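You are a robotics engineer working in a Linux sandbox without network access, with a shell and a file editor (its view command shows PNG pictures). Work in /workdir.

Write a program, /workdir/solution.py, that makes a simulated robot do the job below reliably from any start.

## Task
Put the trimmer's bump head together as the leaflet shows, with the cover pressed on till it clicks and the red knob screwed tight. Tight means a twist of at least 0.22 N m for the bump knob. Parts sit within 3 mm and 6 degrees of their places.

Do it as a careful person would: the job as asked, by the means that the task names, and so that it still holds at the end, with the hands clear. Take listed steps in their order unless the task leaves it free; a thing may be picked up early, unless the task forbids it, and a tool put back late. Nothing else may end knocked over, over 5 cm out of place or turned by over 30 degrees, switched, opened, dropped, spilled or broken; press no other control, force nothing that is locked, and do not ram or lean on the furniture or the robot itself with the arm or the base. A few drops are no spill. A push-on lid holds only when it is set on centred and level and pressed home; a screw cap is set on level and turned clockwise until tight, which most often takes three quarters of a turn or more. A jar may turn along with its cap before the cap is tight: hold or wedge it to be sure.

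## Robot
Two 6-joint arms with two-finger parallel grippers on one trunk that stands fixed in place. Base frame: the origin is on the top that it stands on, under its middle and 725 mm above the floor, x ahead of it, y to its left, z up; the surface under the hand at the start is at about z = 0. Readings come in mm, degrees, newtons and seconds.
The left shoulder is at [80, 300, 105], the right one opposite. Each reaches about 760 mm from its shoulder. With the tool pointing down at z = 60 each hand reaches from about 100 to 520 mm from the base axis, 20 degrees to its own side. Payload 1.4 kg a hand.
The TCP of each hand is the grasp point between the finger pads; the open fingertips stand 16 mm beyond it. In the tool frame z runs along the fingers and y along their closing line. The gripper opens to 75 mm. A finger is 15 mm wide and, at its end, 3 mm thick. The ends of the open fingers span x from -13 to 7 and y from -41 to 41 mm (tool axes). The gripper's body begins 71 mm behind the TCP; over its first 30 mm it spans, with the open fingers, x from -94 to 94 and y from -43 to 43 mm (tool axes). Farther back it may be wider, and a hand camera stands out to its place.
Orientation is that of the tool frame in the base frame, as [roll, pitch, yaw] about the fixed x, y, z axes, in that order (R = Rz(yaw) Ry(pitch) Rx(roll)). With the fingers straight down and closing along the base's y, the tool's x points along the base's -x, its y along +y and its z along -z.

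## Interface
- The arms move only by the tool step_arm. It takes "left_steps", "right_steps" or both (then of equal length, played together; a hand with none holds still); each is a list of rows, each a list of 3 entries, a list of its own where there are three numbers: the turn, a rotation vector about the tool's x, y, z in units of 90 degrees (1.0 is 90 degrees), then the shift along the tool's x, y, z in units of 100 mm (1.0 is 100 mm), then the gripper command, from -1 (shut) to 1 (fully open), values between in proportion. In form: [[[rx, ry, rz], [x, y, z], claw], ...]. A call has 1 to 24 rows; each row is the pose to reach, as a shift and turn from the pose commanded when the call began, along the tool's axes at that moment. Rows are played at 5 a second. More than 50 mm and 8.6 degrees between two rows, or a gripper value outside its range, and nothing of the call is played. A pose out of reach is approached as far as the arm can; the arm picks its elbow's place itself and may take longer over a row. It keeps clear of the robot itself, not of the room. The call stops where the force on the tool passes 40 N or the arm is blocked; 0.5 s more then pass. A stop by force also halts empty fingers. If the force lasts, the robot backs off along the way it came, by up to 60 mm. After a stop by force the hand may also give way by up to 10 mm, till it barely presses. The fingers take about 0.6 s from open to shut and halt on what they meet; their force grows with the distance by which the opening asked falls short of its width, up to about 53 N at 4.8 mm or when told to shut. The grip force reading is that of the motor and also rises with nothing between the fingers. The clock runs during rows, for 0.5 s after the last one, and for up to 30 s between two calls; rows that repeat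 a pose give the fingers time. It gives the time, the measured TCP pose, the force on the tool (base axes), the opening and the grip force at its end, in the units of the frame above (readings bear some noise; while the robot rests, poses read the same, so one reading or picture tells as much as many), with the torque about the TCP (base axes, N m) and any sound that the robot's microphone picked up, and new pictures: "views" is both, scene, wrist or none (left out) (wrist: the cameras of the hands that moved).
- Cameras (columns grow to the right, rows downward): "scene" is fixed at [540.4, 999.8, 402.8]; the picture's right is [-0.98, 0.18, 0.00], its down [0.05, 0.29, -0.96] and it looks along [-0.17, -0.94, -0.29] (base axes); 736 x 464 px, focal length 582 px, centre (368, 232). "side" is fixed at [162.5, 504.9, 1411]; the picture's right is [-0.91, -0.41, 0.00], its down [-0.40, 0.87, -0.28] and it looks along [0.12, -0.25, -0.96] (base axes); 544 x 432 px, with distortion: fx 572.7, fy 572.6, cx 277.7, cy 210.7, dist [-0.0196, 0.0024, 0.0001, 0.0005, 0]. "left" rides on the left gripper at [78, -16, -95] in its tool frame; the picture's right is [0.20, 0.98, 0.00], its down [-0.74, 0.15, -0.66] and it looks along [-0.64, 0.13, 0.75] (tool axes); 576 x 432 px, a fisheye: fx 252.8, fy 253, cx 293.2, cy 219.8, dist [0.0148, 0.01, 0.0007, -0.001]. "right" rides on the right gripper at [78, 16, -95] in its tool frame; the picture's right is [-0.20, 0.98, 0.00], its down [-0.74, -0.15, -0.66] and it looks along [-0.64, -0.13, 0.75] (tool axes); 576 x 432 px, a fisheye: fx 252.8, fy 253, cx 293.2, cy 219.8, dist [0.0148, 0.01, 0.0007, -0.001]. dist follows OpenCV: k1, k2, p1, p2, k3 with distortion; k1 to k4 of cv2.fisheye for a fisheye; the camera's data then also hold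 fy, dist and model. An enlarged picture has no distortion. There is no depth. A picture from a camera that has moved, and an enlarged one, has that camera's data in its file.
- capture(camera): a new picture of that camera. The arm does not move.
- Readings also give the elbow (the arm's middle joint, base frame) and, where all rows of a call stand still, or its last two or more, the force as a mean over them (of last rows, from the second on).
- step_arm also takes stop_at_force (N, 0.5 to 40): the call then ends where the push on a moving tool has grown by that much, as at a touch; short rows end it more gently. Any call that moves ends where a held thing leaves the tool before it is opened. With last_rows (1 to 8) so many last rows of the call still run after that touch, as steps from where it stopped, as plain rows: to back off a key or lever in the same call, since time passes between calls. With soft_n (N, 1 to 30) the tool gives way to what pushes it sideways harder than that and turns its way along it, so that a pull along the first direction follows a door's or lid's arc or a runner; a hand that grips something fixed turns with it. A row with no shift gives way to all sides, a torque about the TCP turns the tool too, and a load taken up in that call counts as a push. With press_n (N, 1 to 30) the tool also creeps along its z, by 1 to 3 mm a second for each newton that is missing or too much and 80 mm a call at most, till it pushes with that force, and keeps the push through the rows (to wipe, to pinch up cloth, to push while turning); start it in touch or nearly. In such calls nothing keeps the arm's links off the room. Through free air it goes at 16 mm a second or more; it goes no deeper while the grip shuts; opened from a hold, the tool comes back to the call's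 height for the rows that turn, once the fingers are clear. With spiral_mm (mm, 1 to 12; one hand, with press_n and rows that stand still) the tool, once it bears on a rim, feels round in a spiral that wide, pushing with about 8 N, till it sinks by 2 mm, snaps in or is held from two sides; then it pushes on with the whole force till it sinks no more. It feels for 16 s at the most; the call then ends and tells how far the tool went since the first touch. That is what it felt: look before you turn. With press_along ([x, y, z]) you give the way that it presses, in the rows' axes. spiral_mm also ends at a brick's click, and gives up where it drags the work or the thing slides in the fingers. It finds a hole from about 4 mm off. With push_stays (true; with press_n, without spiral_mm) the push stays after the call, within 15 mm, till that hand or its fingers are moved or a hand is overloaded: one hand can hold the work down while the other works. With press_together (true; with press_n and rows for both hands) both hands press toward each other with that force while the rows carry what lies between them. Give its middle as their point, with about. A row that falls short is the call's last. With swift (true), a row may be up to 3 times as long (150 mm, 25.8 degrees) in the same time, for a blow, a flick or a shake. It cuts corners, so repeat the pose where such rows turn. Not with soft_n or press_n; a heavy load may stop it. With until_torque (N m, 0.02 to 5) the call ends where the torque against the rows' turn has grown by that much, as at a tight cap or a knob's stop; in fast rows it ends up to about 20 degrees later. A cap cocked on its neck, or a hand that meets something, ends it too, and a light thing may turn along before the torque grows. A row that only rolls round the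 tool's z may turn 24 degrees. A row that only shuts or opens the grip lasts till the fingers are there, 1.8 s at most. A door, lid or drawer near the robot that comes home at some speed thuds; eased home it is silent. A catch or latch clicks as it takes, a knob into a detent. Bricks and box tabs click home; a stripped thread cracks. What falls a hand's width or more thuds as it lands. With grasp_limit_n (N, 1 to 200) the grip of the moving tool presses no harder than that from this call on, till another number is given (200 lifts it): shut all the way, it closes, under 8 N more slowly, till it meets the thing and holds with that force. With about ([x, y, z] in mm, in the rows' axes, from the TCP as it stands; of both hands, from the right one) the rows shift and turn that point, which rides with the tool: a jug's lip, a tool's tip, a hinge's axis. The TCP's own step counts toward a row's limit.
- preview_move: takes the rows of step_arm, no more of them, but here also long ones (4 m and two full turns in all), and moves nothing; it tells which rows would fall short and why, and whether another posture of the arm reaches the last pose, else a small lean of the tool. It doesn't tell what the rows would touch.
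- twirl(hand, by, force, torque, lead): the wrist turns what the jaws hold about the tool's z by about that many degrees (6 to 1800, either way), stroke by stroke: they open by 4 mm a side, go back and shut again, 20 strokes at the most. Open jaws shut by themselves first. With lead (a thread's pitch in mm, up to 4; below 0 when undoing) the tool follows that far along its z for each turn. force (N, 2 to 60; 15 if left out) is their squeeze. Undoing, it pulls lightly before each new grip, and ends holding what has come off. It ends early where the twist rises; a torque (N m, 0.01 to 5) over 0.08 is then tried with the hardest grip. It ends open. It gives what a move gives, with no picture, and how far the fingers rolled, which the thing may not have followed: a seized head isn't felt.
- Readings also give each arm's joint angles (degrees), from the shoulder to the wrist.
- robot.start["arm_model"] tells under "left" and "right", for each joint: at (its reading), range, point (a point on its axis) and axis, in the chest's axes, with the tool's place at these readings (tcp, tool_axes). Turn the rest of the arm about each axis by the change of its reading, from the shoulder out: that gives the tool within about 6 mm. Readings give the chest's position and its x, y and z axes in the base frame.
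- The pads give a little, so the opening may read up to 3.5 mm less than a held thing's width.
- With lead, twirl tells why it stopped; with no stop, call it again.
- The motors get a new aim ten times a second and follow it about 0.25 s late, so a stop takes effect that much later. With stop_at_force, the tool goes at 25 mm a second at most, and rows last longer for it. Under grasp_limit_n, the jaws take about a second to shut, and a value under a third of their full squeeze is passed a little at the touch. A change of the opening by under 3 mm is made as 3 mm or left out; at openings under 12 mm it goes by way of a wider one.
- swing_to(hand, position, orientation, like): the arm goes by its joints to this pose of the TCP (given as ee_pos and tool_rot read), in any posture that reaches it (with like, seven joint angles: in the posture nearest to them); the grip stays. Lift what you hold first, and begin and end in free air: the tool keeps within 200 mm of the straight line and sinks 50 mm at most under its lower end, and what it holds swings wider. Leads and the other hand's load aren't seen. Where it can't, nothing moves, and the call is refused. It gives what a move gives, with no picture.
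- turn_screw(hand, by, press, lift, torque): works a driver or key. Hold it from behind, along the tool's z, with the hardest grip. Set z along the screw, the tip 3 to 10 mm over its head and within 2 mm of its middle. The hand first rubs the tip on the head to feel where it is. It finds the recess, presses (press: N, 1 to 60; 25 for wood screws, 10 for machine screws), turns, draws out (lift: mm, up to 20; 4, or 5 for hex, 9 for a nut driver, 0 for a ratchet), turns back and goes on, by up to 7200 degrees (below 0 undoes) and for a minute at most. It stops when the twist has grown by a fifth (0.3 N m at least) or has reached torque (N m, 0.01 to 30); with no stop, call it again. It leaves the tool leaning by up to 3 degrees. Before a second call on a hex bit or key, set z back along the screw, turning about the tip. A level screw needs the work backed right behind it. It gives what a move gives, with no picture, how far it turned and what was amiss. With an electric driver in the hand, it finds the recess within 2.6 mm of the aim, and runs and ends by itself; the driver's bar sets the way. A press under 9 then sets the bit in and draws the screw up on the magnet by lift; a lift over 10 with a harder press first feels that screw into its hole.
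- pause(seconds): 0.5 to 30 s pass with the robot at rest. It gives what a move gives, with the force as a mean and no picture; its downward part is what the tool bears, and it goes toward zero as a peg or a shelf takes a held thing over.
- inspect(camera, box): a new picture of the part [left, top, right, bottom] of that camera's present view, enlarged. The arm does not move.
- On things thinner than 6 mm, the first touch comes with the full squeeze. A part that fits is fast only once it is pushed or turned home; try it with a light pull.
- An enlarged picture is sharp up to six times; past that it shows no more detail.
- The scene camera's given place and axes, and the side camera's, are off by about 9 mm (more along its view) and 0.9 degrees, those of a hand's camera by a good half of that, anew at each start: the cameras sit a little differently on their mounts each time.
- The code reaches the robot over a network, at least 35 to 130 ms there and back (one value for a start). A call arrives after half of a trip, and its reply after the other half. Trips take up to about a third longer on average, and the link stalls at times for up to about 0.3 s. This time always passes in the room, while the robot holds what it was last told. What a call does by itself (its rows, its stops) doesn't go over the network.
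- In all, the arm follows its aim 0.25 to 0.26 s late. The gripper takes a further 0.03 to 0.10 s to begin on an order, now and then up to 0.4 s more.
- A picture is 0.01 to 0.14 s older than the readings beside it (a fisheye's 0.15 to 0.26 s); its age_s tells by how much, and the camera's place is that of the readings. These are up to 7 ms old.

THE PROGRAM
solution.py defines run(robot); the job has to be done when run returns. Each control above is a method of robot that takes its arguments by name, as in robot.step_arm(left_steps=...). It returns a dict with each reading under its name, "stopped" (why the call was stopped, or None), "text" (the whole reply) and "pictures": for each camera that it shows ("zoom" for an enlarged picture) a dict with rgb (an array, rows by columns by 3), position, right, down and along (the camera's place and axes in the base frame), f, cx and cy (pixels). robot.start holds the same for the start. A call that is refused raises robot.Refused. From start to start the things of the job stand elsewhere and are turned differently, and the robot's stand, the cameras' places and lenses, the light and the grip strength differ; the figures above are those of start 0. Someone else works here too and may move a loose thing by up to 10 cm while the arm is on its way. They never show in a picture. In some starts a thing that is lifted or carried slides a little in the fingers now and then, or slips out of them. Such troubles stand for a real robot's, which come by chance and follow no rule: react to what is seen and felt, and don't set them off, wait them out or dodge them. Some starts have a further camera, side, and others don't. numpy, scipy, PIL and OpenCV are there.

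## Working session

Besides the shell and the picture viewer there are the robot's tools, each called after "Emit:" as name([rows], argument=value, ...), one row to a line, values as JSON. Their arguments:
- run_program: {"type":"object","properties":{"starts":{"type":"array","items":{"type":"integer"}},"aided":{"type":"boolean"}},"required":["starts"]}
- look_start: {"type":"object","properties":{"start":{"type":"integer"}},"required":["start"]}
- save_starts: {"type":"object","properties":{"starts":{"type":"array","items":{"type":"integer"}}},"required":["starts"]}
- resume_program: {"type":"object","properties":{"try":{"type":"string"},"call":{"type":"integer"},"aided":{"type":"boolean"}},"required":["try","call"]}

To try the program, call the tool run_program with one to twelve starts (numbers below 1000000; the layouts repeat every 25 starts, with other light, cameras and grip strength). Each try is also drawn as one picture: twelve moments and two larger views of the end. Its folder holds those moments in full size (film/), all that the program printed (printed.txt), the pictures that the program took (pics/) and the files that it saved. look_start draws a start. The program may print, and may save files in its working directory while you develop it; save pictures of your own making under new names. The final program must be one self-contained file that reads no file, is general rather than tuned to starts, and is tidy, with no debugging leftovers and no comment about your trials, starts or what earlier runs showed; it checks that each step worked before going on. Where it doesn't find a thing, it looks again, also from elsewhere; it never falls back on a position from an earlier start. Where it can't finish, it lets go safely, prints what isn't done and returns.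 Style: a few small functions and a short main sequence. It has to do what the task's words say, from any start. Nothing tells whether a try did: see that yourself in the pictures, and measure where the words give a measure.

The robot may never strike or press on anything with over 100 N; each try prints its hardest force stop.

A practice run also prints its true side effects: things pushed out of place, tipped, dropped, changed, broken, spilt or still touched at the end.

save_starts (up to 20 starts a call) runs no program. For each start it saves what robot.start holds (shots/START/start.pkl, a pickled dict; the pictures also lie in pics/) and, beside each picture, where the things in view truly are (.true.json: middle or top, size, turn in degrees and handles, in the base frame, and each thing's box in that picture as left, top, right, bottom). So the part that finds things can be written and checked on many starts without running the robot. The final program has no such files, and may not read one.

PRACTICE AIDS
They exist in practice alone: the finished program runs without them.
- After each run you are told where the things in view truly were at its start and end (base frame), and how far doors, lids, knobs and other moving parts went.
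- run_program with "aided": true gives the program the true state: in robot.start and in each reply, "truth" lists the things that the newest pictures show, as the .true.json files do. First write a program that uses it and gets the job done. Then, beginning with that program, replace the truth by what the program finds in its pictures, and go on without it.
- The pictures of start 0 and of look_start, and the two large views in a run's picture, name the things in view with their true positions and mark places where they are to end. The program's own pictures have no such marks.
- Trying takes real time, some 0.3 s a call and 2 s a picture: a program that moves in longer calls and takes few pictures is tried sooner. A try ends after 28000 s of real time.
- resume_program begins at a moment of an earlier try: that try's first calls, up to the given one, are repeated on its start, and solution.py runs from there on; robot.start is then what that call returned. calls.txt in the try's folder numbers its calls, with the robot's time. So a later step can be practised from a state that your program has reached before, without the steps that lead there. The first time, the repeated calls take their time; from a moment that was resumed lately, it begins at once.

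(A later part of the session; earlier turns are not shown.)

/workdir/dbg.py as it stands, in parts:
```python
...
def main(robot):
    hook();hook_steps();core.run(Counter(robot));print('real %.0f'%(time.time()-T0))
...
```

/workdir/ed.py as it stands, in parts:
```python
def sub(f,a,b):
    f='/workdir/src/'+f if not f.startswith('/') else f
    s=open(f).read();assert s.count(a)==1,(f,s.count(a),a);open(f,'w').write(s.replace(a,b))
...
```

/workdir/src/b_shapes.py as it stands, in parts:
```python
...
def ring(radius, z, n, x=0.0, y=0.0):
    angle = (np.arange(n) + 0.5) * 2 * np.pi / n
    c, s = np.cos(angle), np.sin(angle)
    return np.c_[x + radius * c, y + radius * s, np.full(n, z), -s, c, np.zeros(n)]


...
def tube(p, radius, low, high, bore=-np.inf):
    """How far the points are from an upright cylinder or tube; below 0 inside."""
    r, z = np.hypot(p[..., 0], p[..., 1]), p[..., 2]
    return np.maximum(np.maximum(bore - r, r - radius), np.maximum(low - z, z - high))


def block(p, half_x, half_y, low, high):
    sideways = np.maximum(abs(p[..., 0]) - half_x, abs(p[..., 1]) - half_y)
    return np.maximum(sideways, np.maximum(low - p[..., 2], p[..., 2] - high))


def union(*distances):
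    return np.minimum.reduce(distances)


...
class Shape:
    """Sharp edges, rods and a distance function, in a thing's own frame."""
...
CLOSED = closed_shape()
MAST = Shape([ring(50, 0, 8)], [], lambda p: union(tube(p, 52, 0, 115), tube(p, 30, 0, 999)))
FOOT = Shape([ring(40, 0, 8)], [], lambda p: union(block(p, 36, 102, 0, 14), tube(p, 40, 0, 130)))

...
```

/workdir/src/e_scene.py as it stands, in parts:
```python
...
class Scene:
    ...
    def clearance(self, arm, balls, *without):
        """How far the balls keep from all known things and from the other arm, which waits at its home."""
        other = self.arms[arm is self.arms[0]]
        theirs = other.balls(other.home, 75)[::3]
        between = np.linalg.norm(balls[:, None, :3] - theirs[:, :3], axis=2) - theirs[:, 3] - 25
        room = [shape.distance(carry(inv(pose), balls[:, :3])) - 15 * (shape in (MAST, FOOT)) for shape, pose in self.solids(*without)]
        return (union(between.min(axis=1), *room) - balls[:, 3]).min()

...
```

```bash
cd /workdir; cat src/g_plan.py src/h_hand.py
```

```text
# ------------------------------------------------------------------ choosing how to take and set down a part

TILTS = np.radians([6, 12, 0, 18, 24, 30, 37, 44, 51])
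FINGER_ROOM = 9.0
HOVER = 6.0


@dataclass
class Grasp:
    arm: Arm
    tool: np.ndarray  # the tool's pose in the part's frame
    width: float
    rise: float  # how far the hand must rise for the fingertips to clear the part
    short: float  # how far above its seat the part must be let go

    @property
    def wide(self):
        return min(self.width + 2 * FINGER_ROOM, 75)


@dataclass
class Move:
    grasp: Grasp
    start: np.ndarray
    goal: np.ndarray
    final: bool  # False where the part is only brought to a handier spot


def grasps(scene, kind, tilts):
    """All ways to hold a part, the handiest first."""
    for tilt in tilts:
        for heading, width, tip, short in kind.grips:
            tool = pointing((0, 0, 0), heading, tilt)
            place = -carry(tool, (1.5, 0, 14))
            place[2] = tip - carry(tool, (7, 0, 16))[2]
            for arm in sorted(scene.arms, key=lambda arm: np.linalg.norm(arm.base - scene.housing[:3, 3])):
                yield Grasp(arm, frame(place) @ tool, width, kind.height - tip, short)


def off_bearing(arm, tool):
    """How far the tool is turned from pointing away from the arm's base."""
    offset = tool[:3, 3] - arm.base
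    return wrap(yaw_of(tool) - np.arctan2(offset[1], offset[0]))


def elbow_room(scene, part, arm, tool, rise, opening):
    """How clear the hand keeps of other things at this pose and on its way up; below 0 if it touches or is out of reach."""
    high = arm.reach(raised(tool, rise))
    low = None if high is None else arm.reach(raised(tool, -5), high)
    if low is None:
        return -1
    balls = np.vstack([arm.balls(low + (high - low) * (5 + up) / (5 + rise), opening) for up in (0, rise / 2)])
    return scene.clearance(arm, balls, part) if (balls[:, 2] - balls[:, 3]).min() > 1 else -1


def stance(scene, part, pose, grasp, rise, opening):
    """Of the turns of pose that look alike, the one that suits the hand best; None if none does."""
    options = [pose @ upright(0, 0, 0, yaw) for yaw in np.arange(part.kind.symmetry) * 2 * np.pi / part.kind.symmetry]
    best, best_room = None, 0.0
    for off, index in sorted((abs(off_bearing(grasp.arm, option @ grasp.tool)), i) for i, option in enumerate(options)):
        if off > 1.9 or best_room > 8:
            break
        room = elbow_room(scene, part, grasp.arm, options[index] @ grasp.tool, rise, opening)
        if room > best_room:
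            best, best_room = options[index], room
    return best


def table_stance(scene, part, pose, grasp):
    return stance(scene, part, pose, grasp, grasp.rise + 12, grasp.wide)


def swing(scene, part, arm, pose, held):
    """The range of turns about its axis through which the hand can take the knob."""
    def limit(step):
        angle = 0.0
        while abs(angle) < 1.6:
            tool = pose @ upright(0, 0, 0, angle + step) @ inv(held)
            if elbow_room(scene, part, arm, tool, 10, 57) < 2:
                break
            angle += step
        return angle
    return limit(-0.15), limit(0.15)


def seats(scene, part):
    """Where the part may go, in the base frame."""
    places = [scene.housing @ upright(x, 0, part.kind.seat) for x in ((39.9, -39.9) if part.kind is EYELET else (0,))]
    taken = [other.pose for other in scene.parts if other.home and other.kind is part.kind]
    return [place for place in places if all(np.linalg.norm(gap(place, pose)[:3]) > 20 for pose in taken)]


def fittings(scene, part):
    """The grasps with which the part can be put in, each with the part's final pose."""
    kind = part.kind
    for grasp in grasps(scene, kind, TILTS[:5]):
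        for seat in seats(scene, part):
            rise = kind.entry + HOVER + 8 - kind.seat - grasp.short
            goal = stance(scene, part, raised(seat, grasp.short), grasp, rise, grasp.width + 5)
            if goal is not None and (kind is not KNOB or np.ptp(swing(scene, part, grasp.arm, goal, inv(grasp.tool))) > 1.9):
                yield grasp, raised(goal, -grasp.short)


def free_spots(scene, part, near):
    """Free places on the table, first those between the housing and the pose near."""
    spots = np.mgrid[100:500:30, -390:400:30, 10:11].reshape(3, -1).T
    room = union(*(shape.distance(carry(inv(pose), spots)) for shape, pose in scene.solids(part))) - part.kind.radius
    to_housing, to_near = (np.linalg.norm(spots - pose[:3, 3], axis=1) for pose in (scene.housing, near))
    order = np.argsort(2 * to_housing + to_near - 2 * np.minimum(room, 50))
    return [spots[i, :2] for i in order if room[i] > 20 and to_housing[i] < 300][:60]


def detour(scene, part, grasp, start, endings):
    """A move with this grasp to a spot from which one of the endings can take the part; None if there is none."""
    for spot in free_spots(scene, part, part.pose):
        for ending in endings:
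            for twist in (0, 0.6, -0.6):
                pose = upright(*spot, 0)
                pose = pose @ upright(0, 0, 0, twist - off_bearing(ending.arm, pose @ ending.tool))
                if elbow_room(scene, part, ending.arm, pose @ ending.tool, 40, 75) > 12:
                    goal = table_stance(scene, part, pose, grasp)
                    if goal is not None:
                        return Move(grasp, start, goal, False)
    return None


def moves(scene, part):
    """The ways to put the part in, the best first; then ways to bring it to where that can be done."""
    endings = []
    for grasp, goal in fittings(scene, part):
        endings.append(grasp)
        start = table_stance(scene, part, part.pose, grasp)
        if start is not None:
            yield Move(grasp, start, goal, True)
    for grasp in grasps(scene, part.kind, TILTS):
        start = table_stance(scene, part, part.pose, grasp)
        move = None if start is None else detour(scene, part, grasp, start, endings[:3])
        if move:
            yield move


def plan(scene, part, passes):
    """The best move after passing over so many."""
    options = list(islice(moves(scene, part), passes + 1))
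    if not options:
        raise Failed(f"the {part.kind.name} can't be reached")
    return options[passes % len(options)]
# ------------------------------------------------------------------ taking and setting down

def inspect_part(scene, arm, part, span, yaws=(0,)):
    """Finds a part that stands within span mm of its last known place."""
    kind = part.kind
    picture = arm.close_up(carry(part.pose, kind.shape.middle), kind.radius + span + 8)
    fit = locate(picture, kind.shape, part.pose, span, [10, 10, 2.5, 0.008, 0.008, 0.1], [picture.hand, *scene.solids(part)],
                 yaws, (-3, 0, 3), 0.5)
    if fit.score < 0.22:
        raise Failed(f"the {kind.name} isn't where it was")
    part.pose = upright(*fit.pose[:3, 3], yaw_of(fit.pose))


def inspect_held(arm, picture, others=()):
    """Finds how the part lies in the fingers. A picture tells distance poorly, so that is kept unless the part has slid."""
    part, hand, middle = arm.load, arm.hand(), arm.load.kind.shape.middle
    known = hand @ part.held
    fit = locate(picture, part.kind.shape, known, 7, [3, 3, 3, 0.02, 0.02, 0.03], [picture.hand, *others], grain=0.5)
    if fit.score < 0.18:
        raise Failed(f"the {part.kind.name} has slid in the fingers")
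    ray, moved = carry(known, middle) - picture.pose[:3, 3], carry(fit.pose, middle) - carry(known, middle)
    deeper = ray * (moved @ ray) / (ray @ ray)
    pose = frame(-deeper) @ fit.pose if np.linalg.norm(moved - deeper) < 2 else fit.pose
    log("held", "across %.1f deeper %.1f" % (np.linalg.norm(moved - deeper), moved @ ray / np.linalg.norm(ray)))
    part.held = inv(hand) @ pose
    return pose


def approach(scene, part, passes):
    """Plans a move and brings the open hand over the part; plans anew if a close look finds the part elsewhere."""
    for _ in range(4):
        move = plan(scene, part, passes)
        arm, part.pose = move.grasp.arm, move.start
        scene.use(arm)
        arm.opening = move.grasp.wide
        scene.travel(arm, arm.nearest(raised(part.pose @ move.grasp.tool, move.grasp.rise + 35)))
        inspect_part(scene, arm, part, 25, all_yaws(part.kind))
        if elbow_room(scene, part, arm, part.pose @ move.grasp.tool, move.grasp.rise + 6, move.grasp.wide) > 0:
            return move
    raise Failed(f"the hand finds no room at the {part.kind.name}")


def pick(scene, part, grasp):
    arm = grasp.arm
    for span, height in ((8, grasp.rise + 6), (5, 0)):
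        arm.glide(raised(part.pose @ grasp.tool, height))
        inspect_part(scene, arm, part, span)
    arm.glide(part.pose @ grasp.tool)
    arm.grip(0)
    if abs(arm.width - grasp.width + 1.5) > 4:
        raise Failed(f"the fingers missed the {part.kind.name}")
    arm.load, part.held, part.width, part.pose = part, inv(arm.hand()) @ part.pose, arm.width, None
    part.held[1, 3] = 0
    arm.shift((0, 0, 25))
    inspect_held(arm, arm.close_up(carry(arm.hand() @ part.held, part.kind.shape.middle), part.kind.radius + 16))


def let_go(arm, rise):
    arm.relax()
    part, arm.load = arm.load, None
    part.pose = arm.hand() @ part.held
    arm.grip(arm.width + 6)
    arm.shift((0, 0, rise))


def set_down(scene, arm, pose):
    """Stands the held part on the table."""
    part = arm.load
    scene.travel(arm, arm.nearest(raised(pose, 25) @ inv(part.held)))
    arm.glide(raised(pose, 6) @ inv(part.held))
    free = arm.lag()[2]
    for _ in range(6):
        if arm.lag()[2] > free - 3:
            arm.shift((0, 0, -5), 3)
    let_go(arm, part.kind.height + 10)
    part.pose = upright(*part.pose[:2, 3], 0, yaw_of(part.pose))
```

```bash
cd /workdir; cat src/i_fit.py src/j_main.py; cat dbg.py
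```

```text
# ------------------------------------------------------------------ putting parts in

PITCH = 1.25
TIGHT = 0.55  # N m as read: the twist asked for, and the wrist's friction with room to spare


@dataclass
class Sight:
    """What one close-up shows: the housing, and in its frame the held part, the hand and the camera."""
    housing: np.ndarray
    part: np.ndarray
    hand: np.ndarray
    eye: np.ndarray

    def nudge(self, start, goal):
        """The hand's nudge in the base frame that takes a pose riding with it from start to goal."""
        return gap(self.housing @ self.hand, self.housing @ goal @ inv(start) @ self.hand)


def stand_on(arm, sight, ledge):
    """Takes the held part to stand at the height of this ledge, which tells its distance from the camera."""
    ray = carry(sight.part, arm.load.kind.shape.middle) - sight.eye
    sight.part = frame(ray * (ledge - sight.part[2, 3]) / ray[2]) @ sight.part
    arm.load.held = inv(sight.hand) @ sight.part


def inspect_housing(scene, picture, part, pose):
    """The housing's pose in a close-up that also shows this part at this pose."""
    others = [picture.hand, (part.kind.shape, pose), *scene.solids(part)]
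    shape, others = (CLOSED, others[:2]) if part.kind is KNOB else (HOUSING, others)
    fit = locate(picture, shape, scene.housing, 10, [4, 4, 3, 0.005, 0.005, 0.01], others, grain=0.6)
    if fit.score < 0.15:
        raise Failed("the housing isn't seen")
    return fit.pose


def inspect_both(scene, arm):
    part = arm.load
    middle = (carry(arm.hand(), part.held[:3, 3]) + carry(scene.housing, (0, 0, 70))) / 2
    picture = arm.close_up(middle, 70 if part.kind is EYELET else 90)
    pose = inspect_held(arm, picture, scene.solids())
    housing = inspect_housing(scene, picture, part, pose)
    return Sight(housing, inv(housing) @ pose, inv(housing) @ arm.hand(), carry(inv(housing), picture.pose[:3, 3]))


def aligned(kind, seat, pose):
    """The pose straight above the seat and level with this pose."""
    return upright(*seat[:2, 3], pose[2, 3], yaw_of(pose if kind.symmetry == ROUND else seat))


def hover(scene, arm, seat):
    """Carries the held part to just above its entry and trims its place by what the camera sees."""
    kind = arm.load.kind
    above = kind.entry + HOVER
    scene.travel(arm, arm.nearest(scene.housing @ raised(seat, above + 8 - seat[2, 3]) @ inv(arm.load.held)))
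    for _ in range(2):
        sight = inspect_both(scene, arm)
        arm.shift(sight.nudge(sight.part, raised(aligned(kind, seat, sight.part), above - sight.part[2, 3])))


def peck(arm, delta, height):
    """Nudges the hand by way of a point height mm above its goal. It always comes in from one side, so the joints' play repeats."""
    start = arm.hand(arm.aim)
    goal = nudged(start, delta)
    side = np.cross((0, 0, 1), goal[:3, 3] - arm.base)
    poses = [raised(start, z) for z in np.linspace(0, goal[2, 3] + height - start[2, 3], 4)[1:]]
    poses += [frame(side * mm / np.linalg.norm(side)) @ raised(goal, height) for mm in (5, 6, 2, 0)]
    poses += [raised(goal, z) for z in np.linspace(height, 0, int(height / 2.5) + 2)[1:]]
    arm.play([arm.nearest(pose, arm.aim) for pose in [*poses, goal]])


def dither(count):
    """The next offset of a slowly widening search."""
    return np.sqrt(count) * np.array([0.35 * np.cos(2.4 * count), 0.35 * np.sin(2.4 * count), 0, 0, 0, 0.01 * np.sin(1.7 * count)])


def feel_rim(scene, arm, seat, lower):
    """Stands the eyelet on the rim outside its slot, to learn exactly how it lies in the fingers."""
    peck(arm, np.r_[scene.housing[:3, :3] @ seat[:3, 3] * (0.1, 0.1, 0) - (0, 0, lower), 0, 0, 0], 14)
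    sight, shape = inspect_both(scene, arm), EYELET.shape
    log("rim", sight.part[:3, 3], "lag", arm.lag()[:3])
    stand_on(arm, sight, EYELET.entry)
    picture = arm.close_up(carry(sight.housing @ sight.part, shape.middle), 26)
    others = [picture.hand, (HOUSING, sight.housing)]
    fit = refine(picture, shape, sight.housing @ sight.part, [2, 2, 0.02, 0.01, 0.01, 0.02], others, 1)
    return sight, inv(arm.hand()) @ fit.pose


def enter_slot(scene, arm, seat, short):
    """Tries the eyelet on its slot, each time from where the last try showed it to be, till it sinks in."""
    entry = raised(seat, EYELET.entry - EYELET.seat)
    sight, held = feel_rim(scene, arm, seat, HOVER + 7)
    for attempt in range(24):
        target = nudged(entry, 0.6 * dither(max(attempt - 4, 0)))
        peck(arm, sight.nudge(sight.hand @ held, target) * (1, 1, 0, 0, 0, 1) * (0.7 if attempt else 1), 12)
        sight = inspect_both(scene, arm)
        felt, seen = (carry(pose, (0, 0, 8)) - sight.eye for pose in (sight.hand @ held, sight.part))
        log("try", attempt, carry(inv(entry) @ sight.hand @ held, (0, 0, 0)), np.degrees(gap(entry, sight.part)[3:]), "%.1f" % (np.linalg.norm(np.cross(felt, seen)) / np.linalg.norm(seen)), "lag", arm.lag()[:3])
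        height = (sight.hand @ held)[2, 3]
        if np.linalg.norm(np.cross(felt, seen)) > 1.2 * np.linalg.norm(seen):
            sight, held = feel_rim(scene, arm, seat, 0)
        elif height < EYELET.entry - 2.5:
            arm.shift((0, 0, min(EYELET.seat + short - height, 0)), 3)
            return
    raise Failed("an eyelet doesn't go into its slot")


def slide_on(scene, arm, seat):
    """Lowers the held part down the shaft to its seat. Where it catches, it is lifted a little and tried again."""
    kind, catches, free = arm.load.kind, 0, min(arm.lag()[2], 1)
    while catches < 16:
        sight, borne = inspect_both(scene, arm), arm.lag()[2] < free - 5
        for ledge in kind.ledges:
            if borne and abs(sight.part[2, 3] - ledge) < 7:
                stand_on(arm, sight, ledge)
        above, trim = sight.part[2, 3] - seat[2, 3], sight.nudge(sight.part, aligned(kind, seat, sight.part))
        log("slide", sight.part[:3, 3], np.degrees(trim[3:]), "lag", arm.lag()[:3], borne)
        if above < (2.5 if borne else -5):
            return
        if borne:
            arm.relax()
            peck(arm, trim + dither(catches) - (0, 0, 9, 0, 0, 0), 15)
            catches += 1
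        else:
            arm.shift(0.5 * trim - (0, 0, np.clip(above + 7, 4, 13), 0, 0, 0), 3)
            catches += 0.25
    raise Failed(f"the {kind.name} doesn't go down to its seat")


def press_home(arm):
    """Pushes the cover down harder and harder till it is heard to snap in."""
    for _ in range(14):
        moved = arm.shift((0, 0, -6), 2.5)
        log("press", arm.lag()[:3], arm.reply[arm.side + "_contact_force"], arm.reply.get("heard"))
        if any(word in str(arm.reply.get("heard")) for word in ("snap", "click")):
            return
        if not moved:
            break
    raise Failed("the cover doesn't click")


class Screwing:
    """Turns the held knob about its own axis in strokes, taking a new grip for each."""

    def __init__(self, scene, arm):
        self.arm, self.knob = arm, arm.load
        pose = arm.hand() @ self.knob.held
        self.low, self.high = swing(scene, self.knob, arm, pose, self.knob.held)
        self.centre, self.grip = pose[:3, 3], arm.hand()
        self.angle = self.turned = 0.0  # of the hand, anticlockwise; of the knob, clockwise

    def roll(self, angle, press, pace=0.1, **options):
        def tool(at):
            depth = min(self.turned * PITCH / (2 * np.pi), KNOB.sinks) + press
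            return upright(*self.centre - (0, 0, depth), at) @ frame(-self.centre) @ self.grip

        path = [self.arm.aim]
        for at in np.linspace(self.angle, angle, int(abs(angle - self.angle) / pace) + 2)[1:]:
            path.append(self.arm.nearest(tool(at), path[-1]))
        done = self.arm.play(path[1:] + path[-1:], **options)
        reached = angle if done else angle + wrap(gap(tool(angle), self.arm.hand())[5])
        self.turned += (self.angle - reached) * (self.arm.load is not None)
        self.angle = reached
        return done

    def regrip(self, angle):
        self.roll(self.angle, 0)
        self.arm.load = None
        self.arm.grip(self.knob.width + 16)
        self.roll(angle, 0, 0.13)
        self.arm.load = self.knob
        self.arm.grip(0)

    def is_tight(self):
        """Winds the wrist up in small steps to see whether the knob bears the twist."""
        for _ in range(8):
            self.roll(self.angle - 0.05, 0)
            log("wind", self.arm.reply[self.arm.side + "_ft_torque"], np.degrees(self.arm.lag()[5]))
            if -self.arm.hand()[:3, 2] @ self.arm.reply[self.arm.side + "_ft_torque"] > TIGHT:
                return True
        return False

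    def tighten(self):
        while self.turned < 1.7 * KNOB.sinks / PITCH * 2 * np.pi:
            done = self.roll(self.low, 5 if self.turned < 6 else 2, until_torque=0.3)
            log("stroke", "%.0f" % np.degrees(self.turned), done, self.arm.lag()[:3], self.arm.reply[self.arm.side + "_ft_torque"], self.arm.width)
            if not done:
                if self.angle < self.low + 0.45:
                    self.regrip(0)
                if self.is_tight():
                    return True
            if self.angle < self.low + 0.2:
                self.regrip(self.high)
        return False

    def undo(self):
        while self.turned > -2:
            self.regrip(self.low)
            self.roll(self.high, 0)


def screw_tight(scene, arm):
    screwing = Screwing(scene, arm)
    log("swing", np.degrees([screwing.low, screwing.high]))
    if not screwing.tighten() or inspect_both(scene, arm).part[2, 3] > KNOB.seat - KNOB.sinks + 2.5:
        screwing.undo()
        raise Failed("the knob doesn't screw down tight")


def look_at_seat(scene, arm, part, seat):
    """Looks for the part on or above its seat and notes its pose; True if it is all the way down."""
    kind, seat = part.kind, raised(seat, -part.kind.sinks)
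    picture = arm.close_up(carry(scene.housing, (0, 0, 75)), 85)
    housing = inspect_housing(scene, picture, part, scene.housing @ seat)
    others = [picture.hand, (HOUSING, housing), *scene.solids(part)[2:]]
    if kind is EYELET:
        picture = arm.close_up(carry(housing @ seat, (0, 0, 14)), 36)
    fits = [refine(picture, kind.shape, housing @ raised(seat, z), [0.3, 0.3, 3, 0.02, 0.02, 0.02], others, 1.5)
            for z in np.arange(0, kind.entry - seat[2, 3] + 1, 2)]
    fit = max(fits, key=lambda fit: fit.score * min(fit.share + 0.3, 1))
    miss = gap(seat, inv(housing) @ fit.pose)
    log("seated", kind.name, "%.2f" % fit.score, miss[:3], np.degrees(miss[3:]), " ".join("%.0f" % (100 * f.score) for f in fits))
    log.draw(picture, kind.shape, fit.pose, others)
    part.pose = scene.housing @ raised(seat, miss[2]) if fit.score > 0.22 else None
    return part.pose is not None and abs(miss[2]) < (8 if kind is SPRING else 3) and np.linalg.norm(miss[3:5]) < 0.09


def put_in(scene, part, move):
    arm, kind, seat = move.grasp.arm, part.kind, inv(scene.housing) @ move.goal
    hover(scene, arm, seat)
    if kind is EYELET:
        enter_slot(scene, arm, seat, move.grasp.short)
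    else:
        slide_on(scene, arm, seat)
    if kind is COVER:
        press_home(arm)
    if kind is KNOB:
        screw_tight(scene, arm)
    let_go(arm, max(kind.entry - kind.seat + 5, 30))
    for _ in range(2):
        if look_at_seat(scene, arm, part, seat):
            part.home = True
            return
        arm.shift((0, 0, 15))
    raise Failed(f"the {kind.name} doesn't sit in its place")
# ------------------------------------------------------------------ the job

def clear_hands(scene):
    """Stands anything still held on the table and lifts the open hands away from the work."""
    for arm in scene.arms:
        part = arm.load
        if part and arm.width > part.width - 5:
            arm.relax()
            arm.shift((0, 0, max(140 - (arm.hand() @ part.held)[2, 3], 0)))
            set_down(scene, arm, next(resting_places(scene, arm)))
        arm.load = None
        if arm.hand()[2, 3] < 140:
            arm.grip(arm.width + 6)
            arm.glide(raised(arm.hand(), 150 - arm.hand()[2, 3]))


def resting_places(scene, arm):
    part = arm.load
    for spot in free_spots(scene, part, arm.hand()):
        pose = upright(*spot, 0)
        pose = pose @ upright(0, 0, 0, -off_bearing(arm, pose @ inv(part.held)))
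        if elbow_room(scene, part, arm, pose @ inv(part.held), 40, 75) > 8:
            yield pose
    raise Failed("there is no room to put the part down")


def find_again(scene, part, near):
    """Finds a lost part, on the housing if it was lost there. One that only has to lie in its place may be home."""
    if np.linalg.norm(gap(near, scene.housing)[:2]) < 90:
        for seat in seats(scene, part):
            for grasp, goal in islice((way for way in fittings(scene, part) if np.allclose(way[1][:3, 3], seat[:3, 3])), 1):
                scene.use(grasp.arm)
                scene.travel(grasp.arm, grasp.arm.nearest(raised(goal @ grasp.tool, 155 - (goal @ grasp.tool)[2, 3])))
                part.home = look_at_seat(scene, grasp.arm, part, inv(scene.housing) @ goal) and not part.kind.sinks
                if part.pose is not None:
                    return
    find_parts(scene, near)


def install(scene, part):
    """Puts one part in, by way of a handier spot if need be. After a mishap it finds the part again and starts over."""
    mishaps, near = 0, scene.housing
    for _ in range(10):
        try:
            if part.pose is None:
                find_again(scene, part, near)
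            if part.home or part.pose is None:
                break
            near = part.pose
            move = approach(scene, part, mishaps // 2)
            log("move", part.kind.name, move.grasp.arm.side, move.grasp.width, np.degrees(np.arccos(min(1, -move.grasp.tool[2, 2]))).round(), move.final, move.goal[:3, 3])
            pick(scene, part, move.grasp)
            if move.final:
                put_in(scene, part, move)
            else:
                set_down(scene, move.grasp.arm, move.goal)
        except Failed as mishap:
            print(f"Trying again: {mishap}.")
            mishaps += 1
            near = next((arm.hand() for arm in scene.arms if arm.load), near if part.pose is None else part.pose)
            part.pose = None
            clear_hands(scene)
    if not part.home:
        raise Failed(f"the {part.kind.name} couldn't be put in")


def run(robot):
    scene = Scene(robot)
    try:
        for arm in scene.arms:
            scene.wake(arm)
        scene.survey()
        find_parts(scene, scene.housing)
        for part in scene.parts:
            install(scene, part)
        print("The bump head is assembled.")
    except (Failed, robot.Refused) as trouble:
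        print(f"Stopped: {trouble}. Not done:", ", ".join(part.kind.name for part in scene.parts if not part.home))
    try:
        clear_hands(scene)
        for arm in scene.arms:
            scene.travel(arm, arm.home)
    except (Failed, robot.Refused) as trouble:
        print(f"The hands couldn't be drawn back: {trouble}.")
"""development hooks: overlays and logs"""
import core,cv2,numpy as np,pickle,os,time
from core import *
np.set_printoptions(precision=1,suppress=True,linewidth=170)
N=[0];LOG=[];T0=time.time();VERB=[False]
def show(pic,shape,pose,others=(),scale=1,img=None,col=(0,255,0)):
    im=cv2.resize(np.ascontiguousarray(pic.rgb[...,::-1]),None,fx=scale,fy=scale,interpolation=cv2.INTER_CUBIC) if img is None else img
    e=visible_edges(pic,shape,pose,[(shape,pose),*others] if others is not None else [])
    if len(e):
      px_,n=drawn(pic,e,pose)
      for p,nn in zip(px_,n):
        t=np.array([-nn[1],nn[0]])*1.5;c=(p+.5)*scale-.5
        cv2.line(im,tuple(((c-t)*16).astype(int)),tuple(((c+t)*16).astype(int)),col,1,cv2.LINE_AA,4)
    return im
def name(shape):
    for k,v in vars(core).items():
        if v is shape or getattr(v,'shape',None) is shape: return k.lower()
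    return 'fingers'
def log(*a):
    with open('dbg.txt','a') as f: print('[%d]'%N[0],*a,file=f)
def draw(picture,shape,pose,others):
    if not hasattr(picture,'ov'): N[0]+=1;picture.n=N[0];picture.ov=None
    picture.ov=show(picture,shape,pose,others,img=picture.ov,col=(255,0,255));cv2.imwrite('fits/%03d.jpg'%picture.n,picture.ov)
log.draw=draw
def hook():
    os.makedirs('fits',exist_ok=True);core.log=log
    loc=core.locate
    def locate(picture,shape,guess,span,spread,others,*a,**k):
        f=loc(picture,shape,guess,span,spread,others,*a,**k)
        if picture.bend and shape is HOUSING: return f
        if not hasattr(picture,'ov'): N[0]+=1;picture.n=N[0];picture.ov=None
        if f.score>.2 or picture.ov is None:
            picture.ov=show(picture,shape,f.pose,others,img=picture.ov,col=(0,255,0) if shape in (HOUSING,CLOSED) else (255,0,255))
            cv2.imwrite('fits/%03d.jpg'%picture.n,picture.ov)
        g=gap(guess,f.pose);log('fit',name(shape),'%.2f/%.2f'%(f.score,f.share),f.pose[:3,3],'moved',g[:3],np.degrees(g[3:]))
        return f
    core.locate=locate
    play=Arm.play
    def play2(self,path,**o):
        r=play(self,path,**o);R=self.reply;s=self.side
        snd=[(k,v) for k,v in R.items() if 'sound' in k or 'heard' in k or 'out of reach' in k]
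        if not r or snd or o or VERB[0]: log('play',s,o,R['stopped'],snd,'at',self.hand()[:3,3],'F',R[s+'_contact_force'],R[s+'_ft_torque'],'w',self.width,'t',R['t'])
        return r
    Arm.play=play2
def truth(r,name=None):
    tr=r.get('truth') or []
    if isinstance(tr,dict): tr=tr['things']
    return [t for t in tr if name is None or name in t['name']]
KINDS={'line eyelet':EYELET,'coil spring':SPRING,'line spool':SPOOL,'spool cover':COVER,'bump knob':KNOB}
ROB=[]
class Counter:
    def __init__(s,robot): ROB.append(s);s.r=robot;s.n=0;s.start=robot.start;s.Refused=robot.Refused
    def __getattr__(s,k):
        f=getattr(s.r,k)
        def g(**kw): s.n+=1;return f(**kw)
        return g
def save(sc,tag):
    st=dict(housing=sc.housing,leaflet=sc.leaflet,n=sc.robot.n,parts=[(p.kind.name,p.pose,p.held,p.width,p.home) for p in sc.parts],
        arms=[{k:(v if k!='load' else (sc.parts.index(v) if v else None)) for k,v in vars(a).items() if k not in('robot','reply')} for a in sc.arms],
        sight=[(sc.arms.index(s[0]),*s[1:]) for s in sc.sightings])
    pickle.dump(st,open(tag+'_%d.pkl'%sc.robot.n,'wb'));log('saved',tag,sc.robot.n,'real %.0f'%(time.time()-T0))
def restore(robot,path):
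    st=pickle.load(open('/workdir/runs/'+path+'.pkl','rb'));sc=Scene.__new__(Scene);sc.robot=robot;robot.n=st['n'];K={k.name:k for k in KINDS.values()}
    sc.housing,sc.leaflet=st['housing'],st['leaflet'];sc.parts=[Part(K[p[0]],*p[1:]) for p in st['parts']];sc.arms=[]
    for d in st['arms']:
        a=Arm.__new__(Arm);vars(a).update(d);a.robot=robot;a.load=None if d['load'] is None else sc.parts[d['load']];a.reply=robot.start;sc.arms.append(a)
    sc.sightings=[(sc.arms[s[0]],*s[1:]) for s in st['sight']]
    return sc
def aided_parts(sc):
    T=truth(sc.robot.start)
    for t in T:
        if t['name'] in KINDS: sc.parts.append(Part(KINDS[t['name']],upright(*t['centre'][:2],0,np.radians(t['yaw']))))
def tell(sc,name,cam='scene'):
    print('truth',[(t['centre'],t['yaw'],t['tilt']) for t in truth(sc.robot.capture(camera=cam),name)])
def direct(sc,part,seat,tilts=TILTS,grip=None):
    k=part.kind
    for g in grasps(k,tilts):
        if grip is not None and g.width!=grip: continue
        for a in sorted(sc.arms,key=lambda a:np.linalg.norm(a.base-sc.housing[:3,3])):
            s=stance(sc,a,part,sc.housing@raised(seat,g.short),g,k.entry-seat[2,3]+6-g.short,g.width+5)
            if s is None: continue
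            p=stance(sc,a,part,part.pose,g,g.rise+8,min(75,g.width+18))
            if p is not None: part.pose=p;log('plan',a.side,g.width,np.degrees(np.arccos(min(1,-g.tool[2,2]))));return a,g,raised(inv(sc.housing)@s,-g.short)
    print('no plan')
def state(sc,a,seat=np.eye(4)):
    s=inspect_both(sc,a);lag=gap(a.hand(),a.hand(a.aim))[:3];log('seen',s.part[:3,3],np.degrees(gap(seat,s.part)[3:]),'lag',lag,'F',a.reply[a.side+'_contact_force'],a.reply[a.side+'_ft_torque']);return s,lag
def extra(a):
    return [(k,v) for k,v in a.reply.items() if k not in a.robot.start and k not in('truth','pictures','text') and 'mean' not in k and 'allow' not in k]

def hook_steps():
    def wrapf(name,tagf):
        f=getattr(core,name)
        def g(sc,*a,**k):
            save(sc,tagf(sc,*a));return f(sc,*a,**k)
        setattr(core,name,g)
    wrapf('install',lambda sc,p:'install%d'%sc.parts.index(p))
    wrapf('clear_hands',lambda sc:'clear')
    wrapf('hover',lambda sc,*a:'hover')
    init=Failed.__init__
    def i2(self,*a):
        init(self,*a);log('FAILED',*a)
        if ROB and ('slip' in a[0] or 'slid' in a[0] or 'sit in' in a[0]):
            for cam in ('scene','left','right'): ROB[0].capture(camera=cam)
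    Failed.__init__=i2
def main(robot):
    hook();hook_steps();core.run(Counter(robot));print('real %.0f'%(time.time()-T0))
def cont(robot,path,upto=6):
    hook();hook_steps();sc=restore(Counter(robot),path)
    for a in sc.arms: a.home=a.polar(*HOME)
    try:
        for p in sc.parts[:upto]:
            if not p.home: core.install(sc,p)
        print('assembled')
    except Failed as e: print('stopped',e)
    core.clear_hands(sc)
    for a in sc.arms: sc.travel(a,a.polar(*HOME))
    print('real %.0f'%(time.time()-T0))
```

```bash
cd /workdir; cat t19.py; cat build.py ed.py; cat mon.py; nproc; free -g | head -2
```

```text
import json,glob,pickle,sys,time,numpy as np,core
from core import *
from dbg import KINDS
H=pickle.load(open('tmp/housings.pkl','rb'))
class R: pass
def mk(s):
    r=R();r.start=pickle.load(open(f'shots/{s}/start.pkl','rb'));sc=Scene(r)
    T={}
    for f in glob.glob(f'shots/{s}/pics/*.true.json'):
        for t in json.load(open(f))['things']: T[(t['name'],tuple(t['centre']))]=t
    sc.housing=upright(H[s][0],H[s][1],0,H[s][2])
    sc.parts=[]
    for n,k in KINDS.items():
        for t in T.values():
            if t['name']==n: sc.parts.append(Part(k,upright(*t['centre'][:2],0,np.radians(t['yaw']))))
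    for t in T.values():
        if t['name']=='leaflet': sc.leaflet=upright(*t['centre'][:2],0,np.radians(t['yaw']))
    for a in sc.arms: a.joints=a.polar(*HOME);a.aim=a.joints.copy()
    return sc
if __name__=='__main__':
  for s in map(int,sys.argv[1:]):
    sc=mk(s);out=[];t0=time.time()
    for p in sc.parts:
        for k in range(3):
            try: m=plan(sc,p,0)
            except Failed as e: out.append('FAIL '+str(e));break
            g=m.grasp;tl=np.degrees(np.arccos(min(1,-g.tool[2,2])))
            d='%s%s t%d w%d o%d/%d'%(p.kind.name[:3],g.arm.side[0].upper(),round(tl),g.width,np.degrees(off_bearing(g.arm,m.start@g.tool)),np.degrees(off_bearing(g.arm,m.goal@g.tool)))
            if not m.final: d+=' ->(%d,%d)'%tuple(m.goal[:2,3])
            if m.final and p.kind is KNOB: d+=' sw%d'%np.degrees(np.ptp(swing(sc,p,g.arm,m.goal,inv(g.tool))))
            out.append(d);p.pose=m.goal
            if m.final: p.home=True;break
    print(s,'%.0fs'%(time.time()-t0),' | '.join(out),flush=True)
import glob
open('/workdir/core.py','w').write(''.join(open(f).read().rstrip('\n')+'\n\n\n' for f in sorted(glob.glob('/workdir/src/*.py'))).rstrip('\n')+'\n')
def sub(f,a,b):
    f='/workdir/src/'+f if not f.startswith('/') else f
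    s=open(f).read();assert s.count(a)==1,(f,s.count(a),a);open(f,'w').write(s.replace(a,b))
def func(f,name,new):
    """replace a top-level def/class"""
    import re
    f='/workdir/src/'+f;s=open(f).read()
    m=re.search(r'^(@\w+.*\n)?(def|class) %s\b.*?(?=^\n\n\S|\Z)'%name,s,re.S|re.M) if False else re.search(r'^(def|class) %s\b[\s\S]*?(?=\n\n\n\S|\Z)'%name,s,re.M)
    assert m,name
    tail=s[m.end():];open(f,'w').write(s[:m.start()]+new.strip('\n')+(tail if tail else '\n'))
import sys,cv2,numpy as np
def sheet(files,cols=4,size=470,out='/workdir/tmp/v.png'):
    T=[]
    for f in files:
        im=cv2.imread(f)
        if im is None: continue
        s=size/max(im.shape[:2]);im=cv2.resize(im,None,fx=s,fy=s,interpolation=cv2.INTER_AREA)
        t=np.zeros((size,size,3),np.uint8);t[:im.shape[0],:im.shape[1]]=im[:size,:size]
        cv2.putText(t,f.replace('runs/','').replace('/fits','').replace('start',''),(3,16),0,.5,(255,255,0),1);T.append(t)
    cols=min(cols,len(T));T+=[T[0]*0]*(-len(T)%cols)
    cv2.imwrite(out,np.vstack([np.hstack(T[i:i+cols]) for i in range(0,len(T),cols)]))
if __name__=='__main__':
    F=[]
    for a in sys.argv[1:]:
        r,ns=a.split(':');r=r.replace('_','_start')
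        F+=[f'runs/{r}/fits/%03d.jpg'%int(n) for n in ns.split(',')]
    sheet(F,size=470 if len(F)>3 else 560)
2
               total        used        free      shared  buff/cache   available
Mem:               3           0           3           0           0           3
```

```bash
cd /workdir; python3 - <<'E'
from ed import *
sub('e_scene.py'," - 15 * (shape in (MAST, FOOT)) for"," for")
sub('b_shapes.py',"MAST = Shape([ring(50, 0, 8)], [], lambda p: union(tube(p, 52, 0, 115), tube(p, 30, 0, 999)))","MAST = Shape([ring(50, 0, 8)], [], lambda p: union(tube(p, 62, 0, 125), tube(p, 42, 0, 999)))")
sub('b_shapes.py',"union(block(p, 36, 102, 0, 14), tube(p, 40, 0, 130))","union(block(p, 36, 102, 0, 14), tube(p, 55, 0, 145))")
E
python3 build.py; python3 t19.py 22 19 20 6
```

```text
22 3s eyeL t12 w18 o-103/29 | eyeL t6 w18 o-87/36 | sprL t6 w22 o0/32 | spoL t51 w29 o-26/65 ->(400,-30) | spoL t12 w29 o34/32 | covL t24 w50 o-28/2 | knoL t6 w41 o-20/2 sw189
19 1s eyeL t12 w12 o-11/-26 | eyeL t6 w18 o-18/75 | sprL t6 w22 o21/-20 | spoL t12 w29 o-25/-20 | covR t6 w50 o-4/-2 ->(280,0) | covL t6 w50 o0/-5 | knoL t6 w41 o-13/-5 sw189
20 1s eyeL t6 w18 o21/60 | eyeL t6 w18 o-25/73 | sprL t6 w22 o68/-23 | spoL t6 w29 o-40/-23 | covR t6 w50 o4/7 ->(400,0) | covL t6 w50 o0/6 | knoL t6 w41 o6/6 sw189
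6 1s eyeL t6 w18 o-37/-57 | eyeL t6 w18 o-84/-47 | sprL t6 w22 o1/37 | spoL t12 w29 o-27/37 | covL t12 w50 o6/-7 | knoR t6 w41 o5/16 ->(340,-60) | knoL t6 w41 o19/-7 sw189
```

```bash
cd /workdir; cat > solution.py <<'E'
import sys; sys.path.insert(0,'/workdir')
import dbg
def run(robot):
    dbg.main(robot)
E
```

```text
(no output)
```

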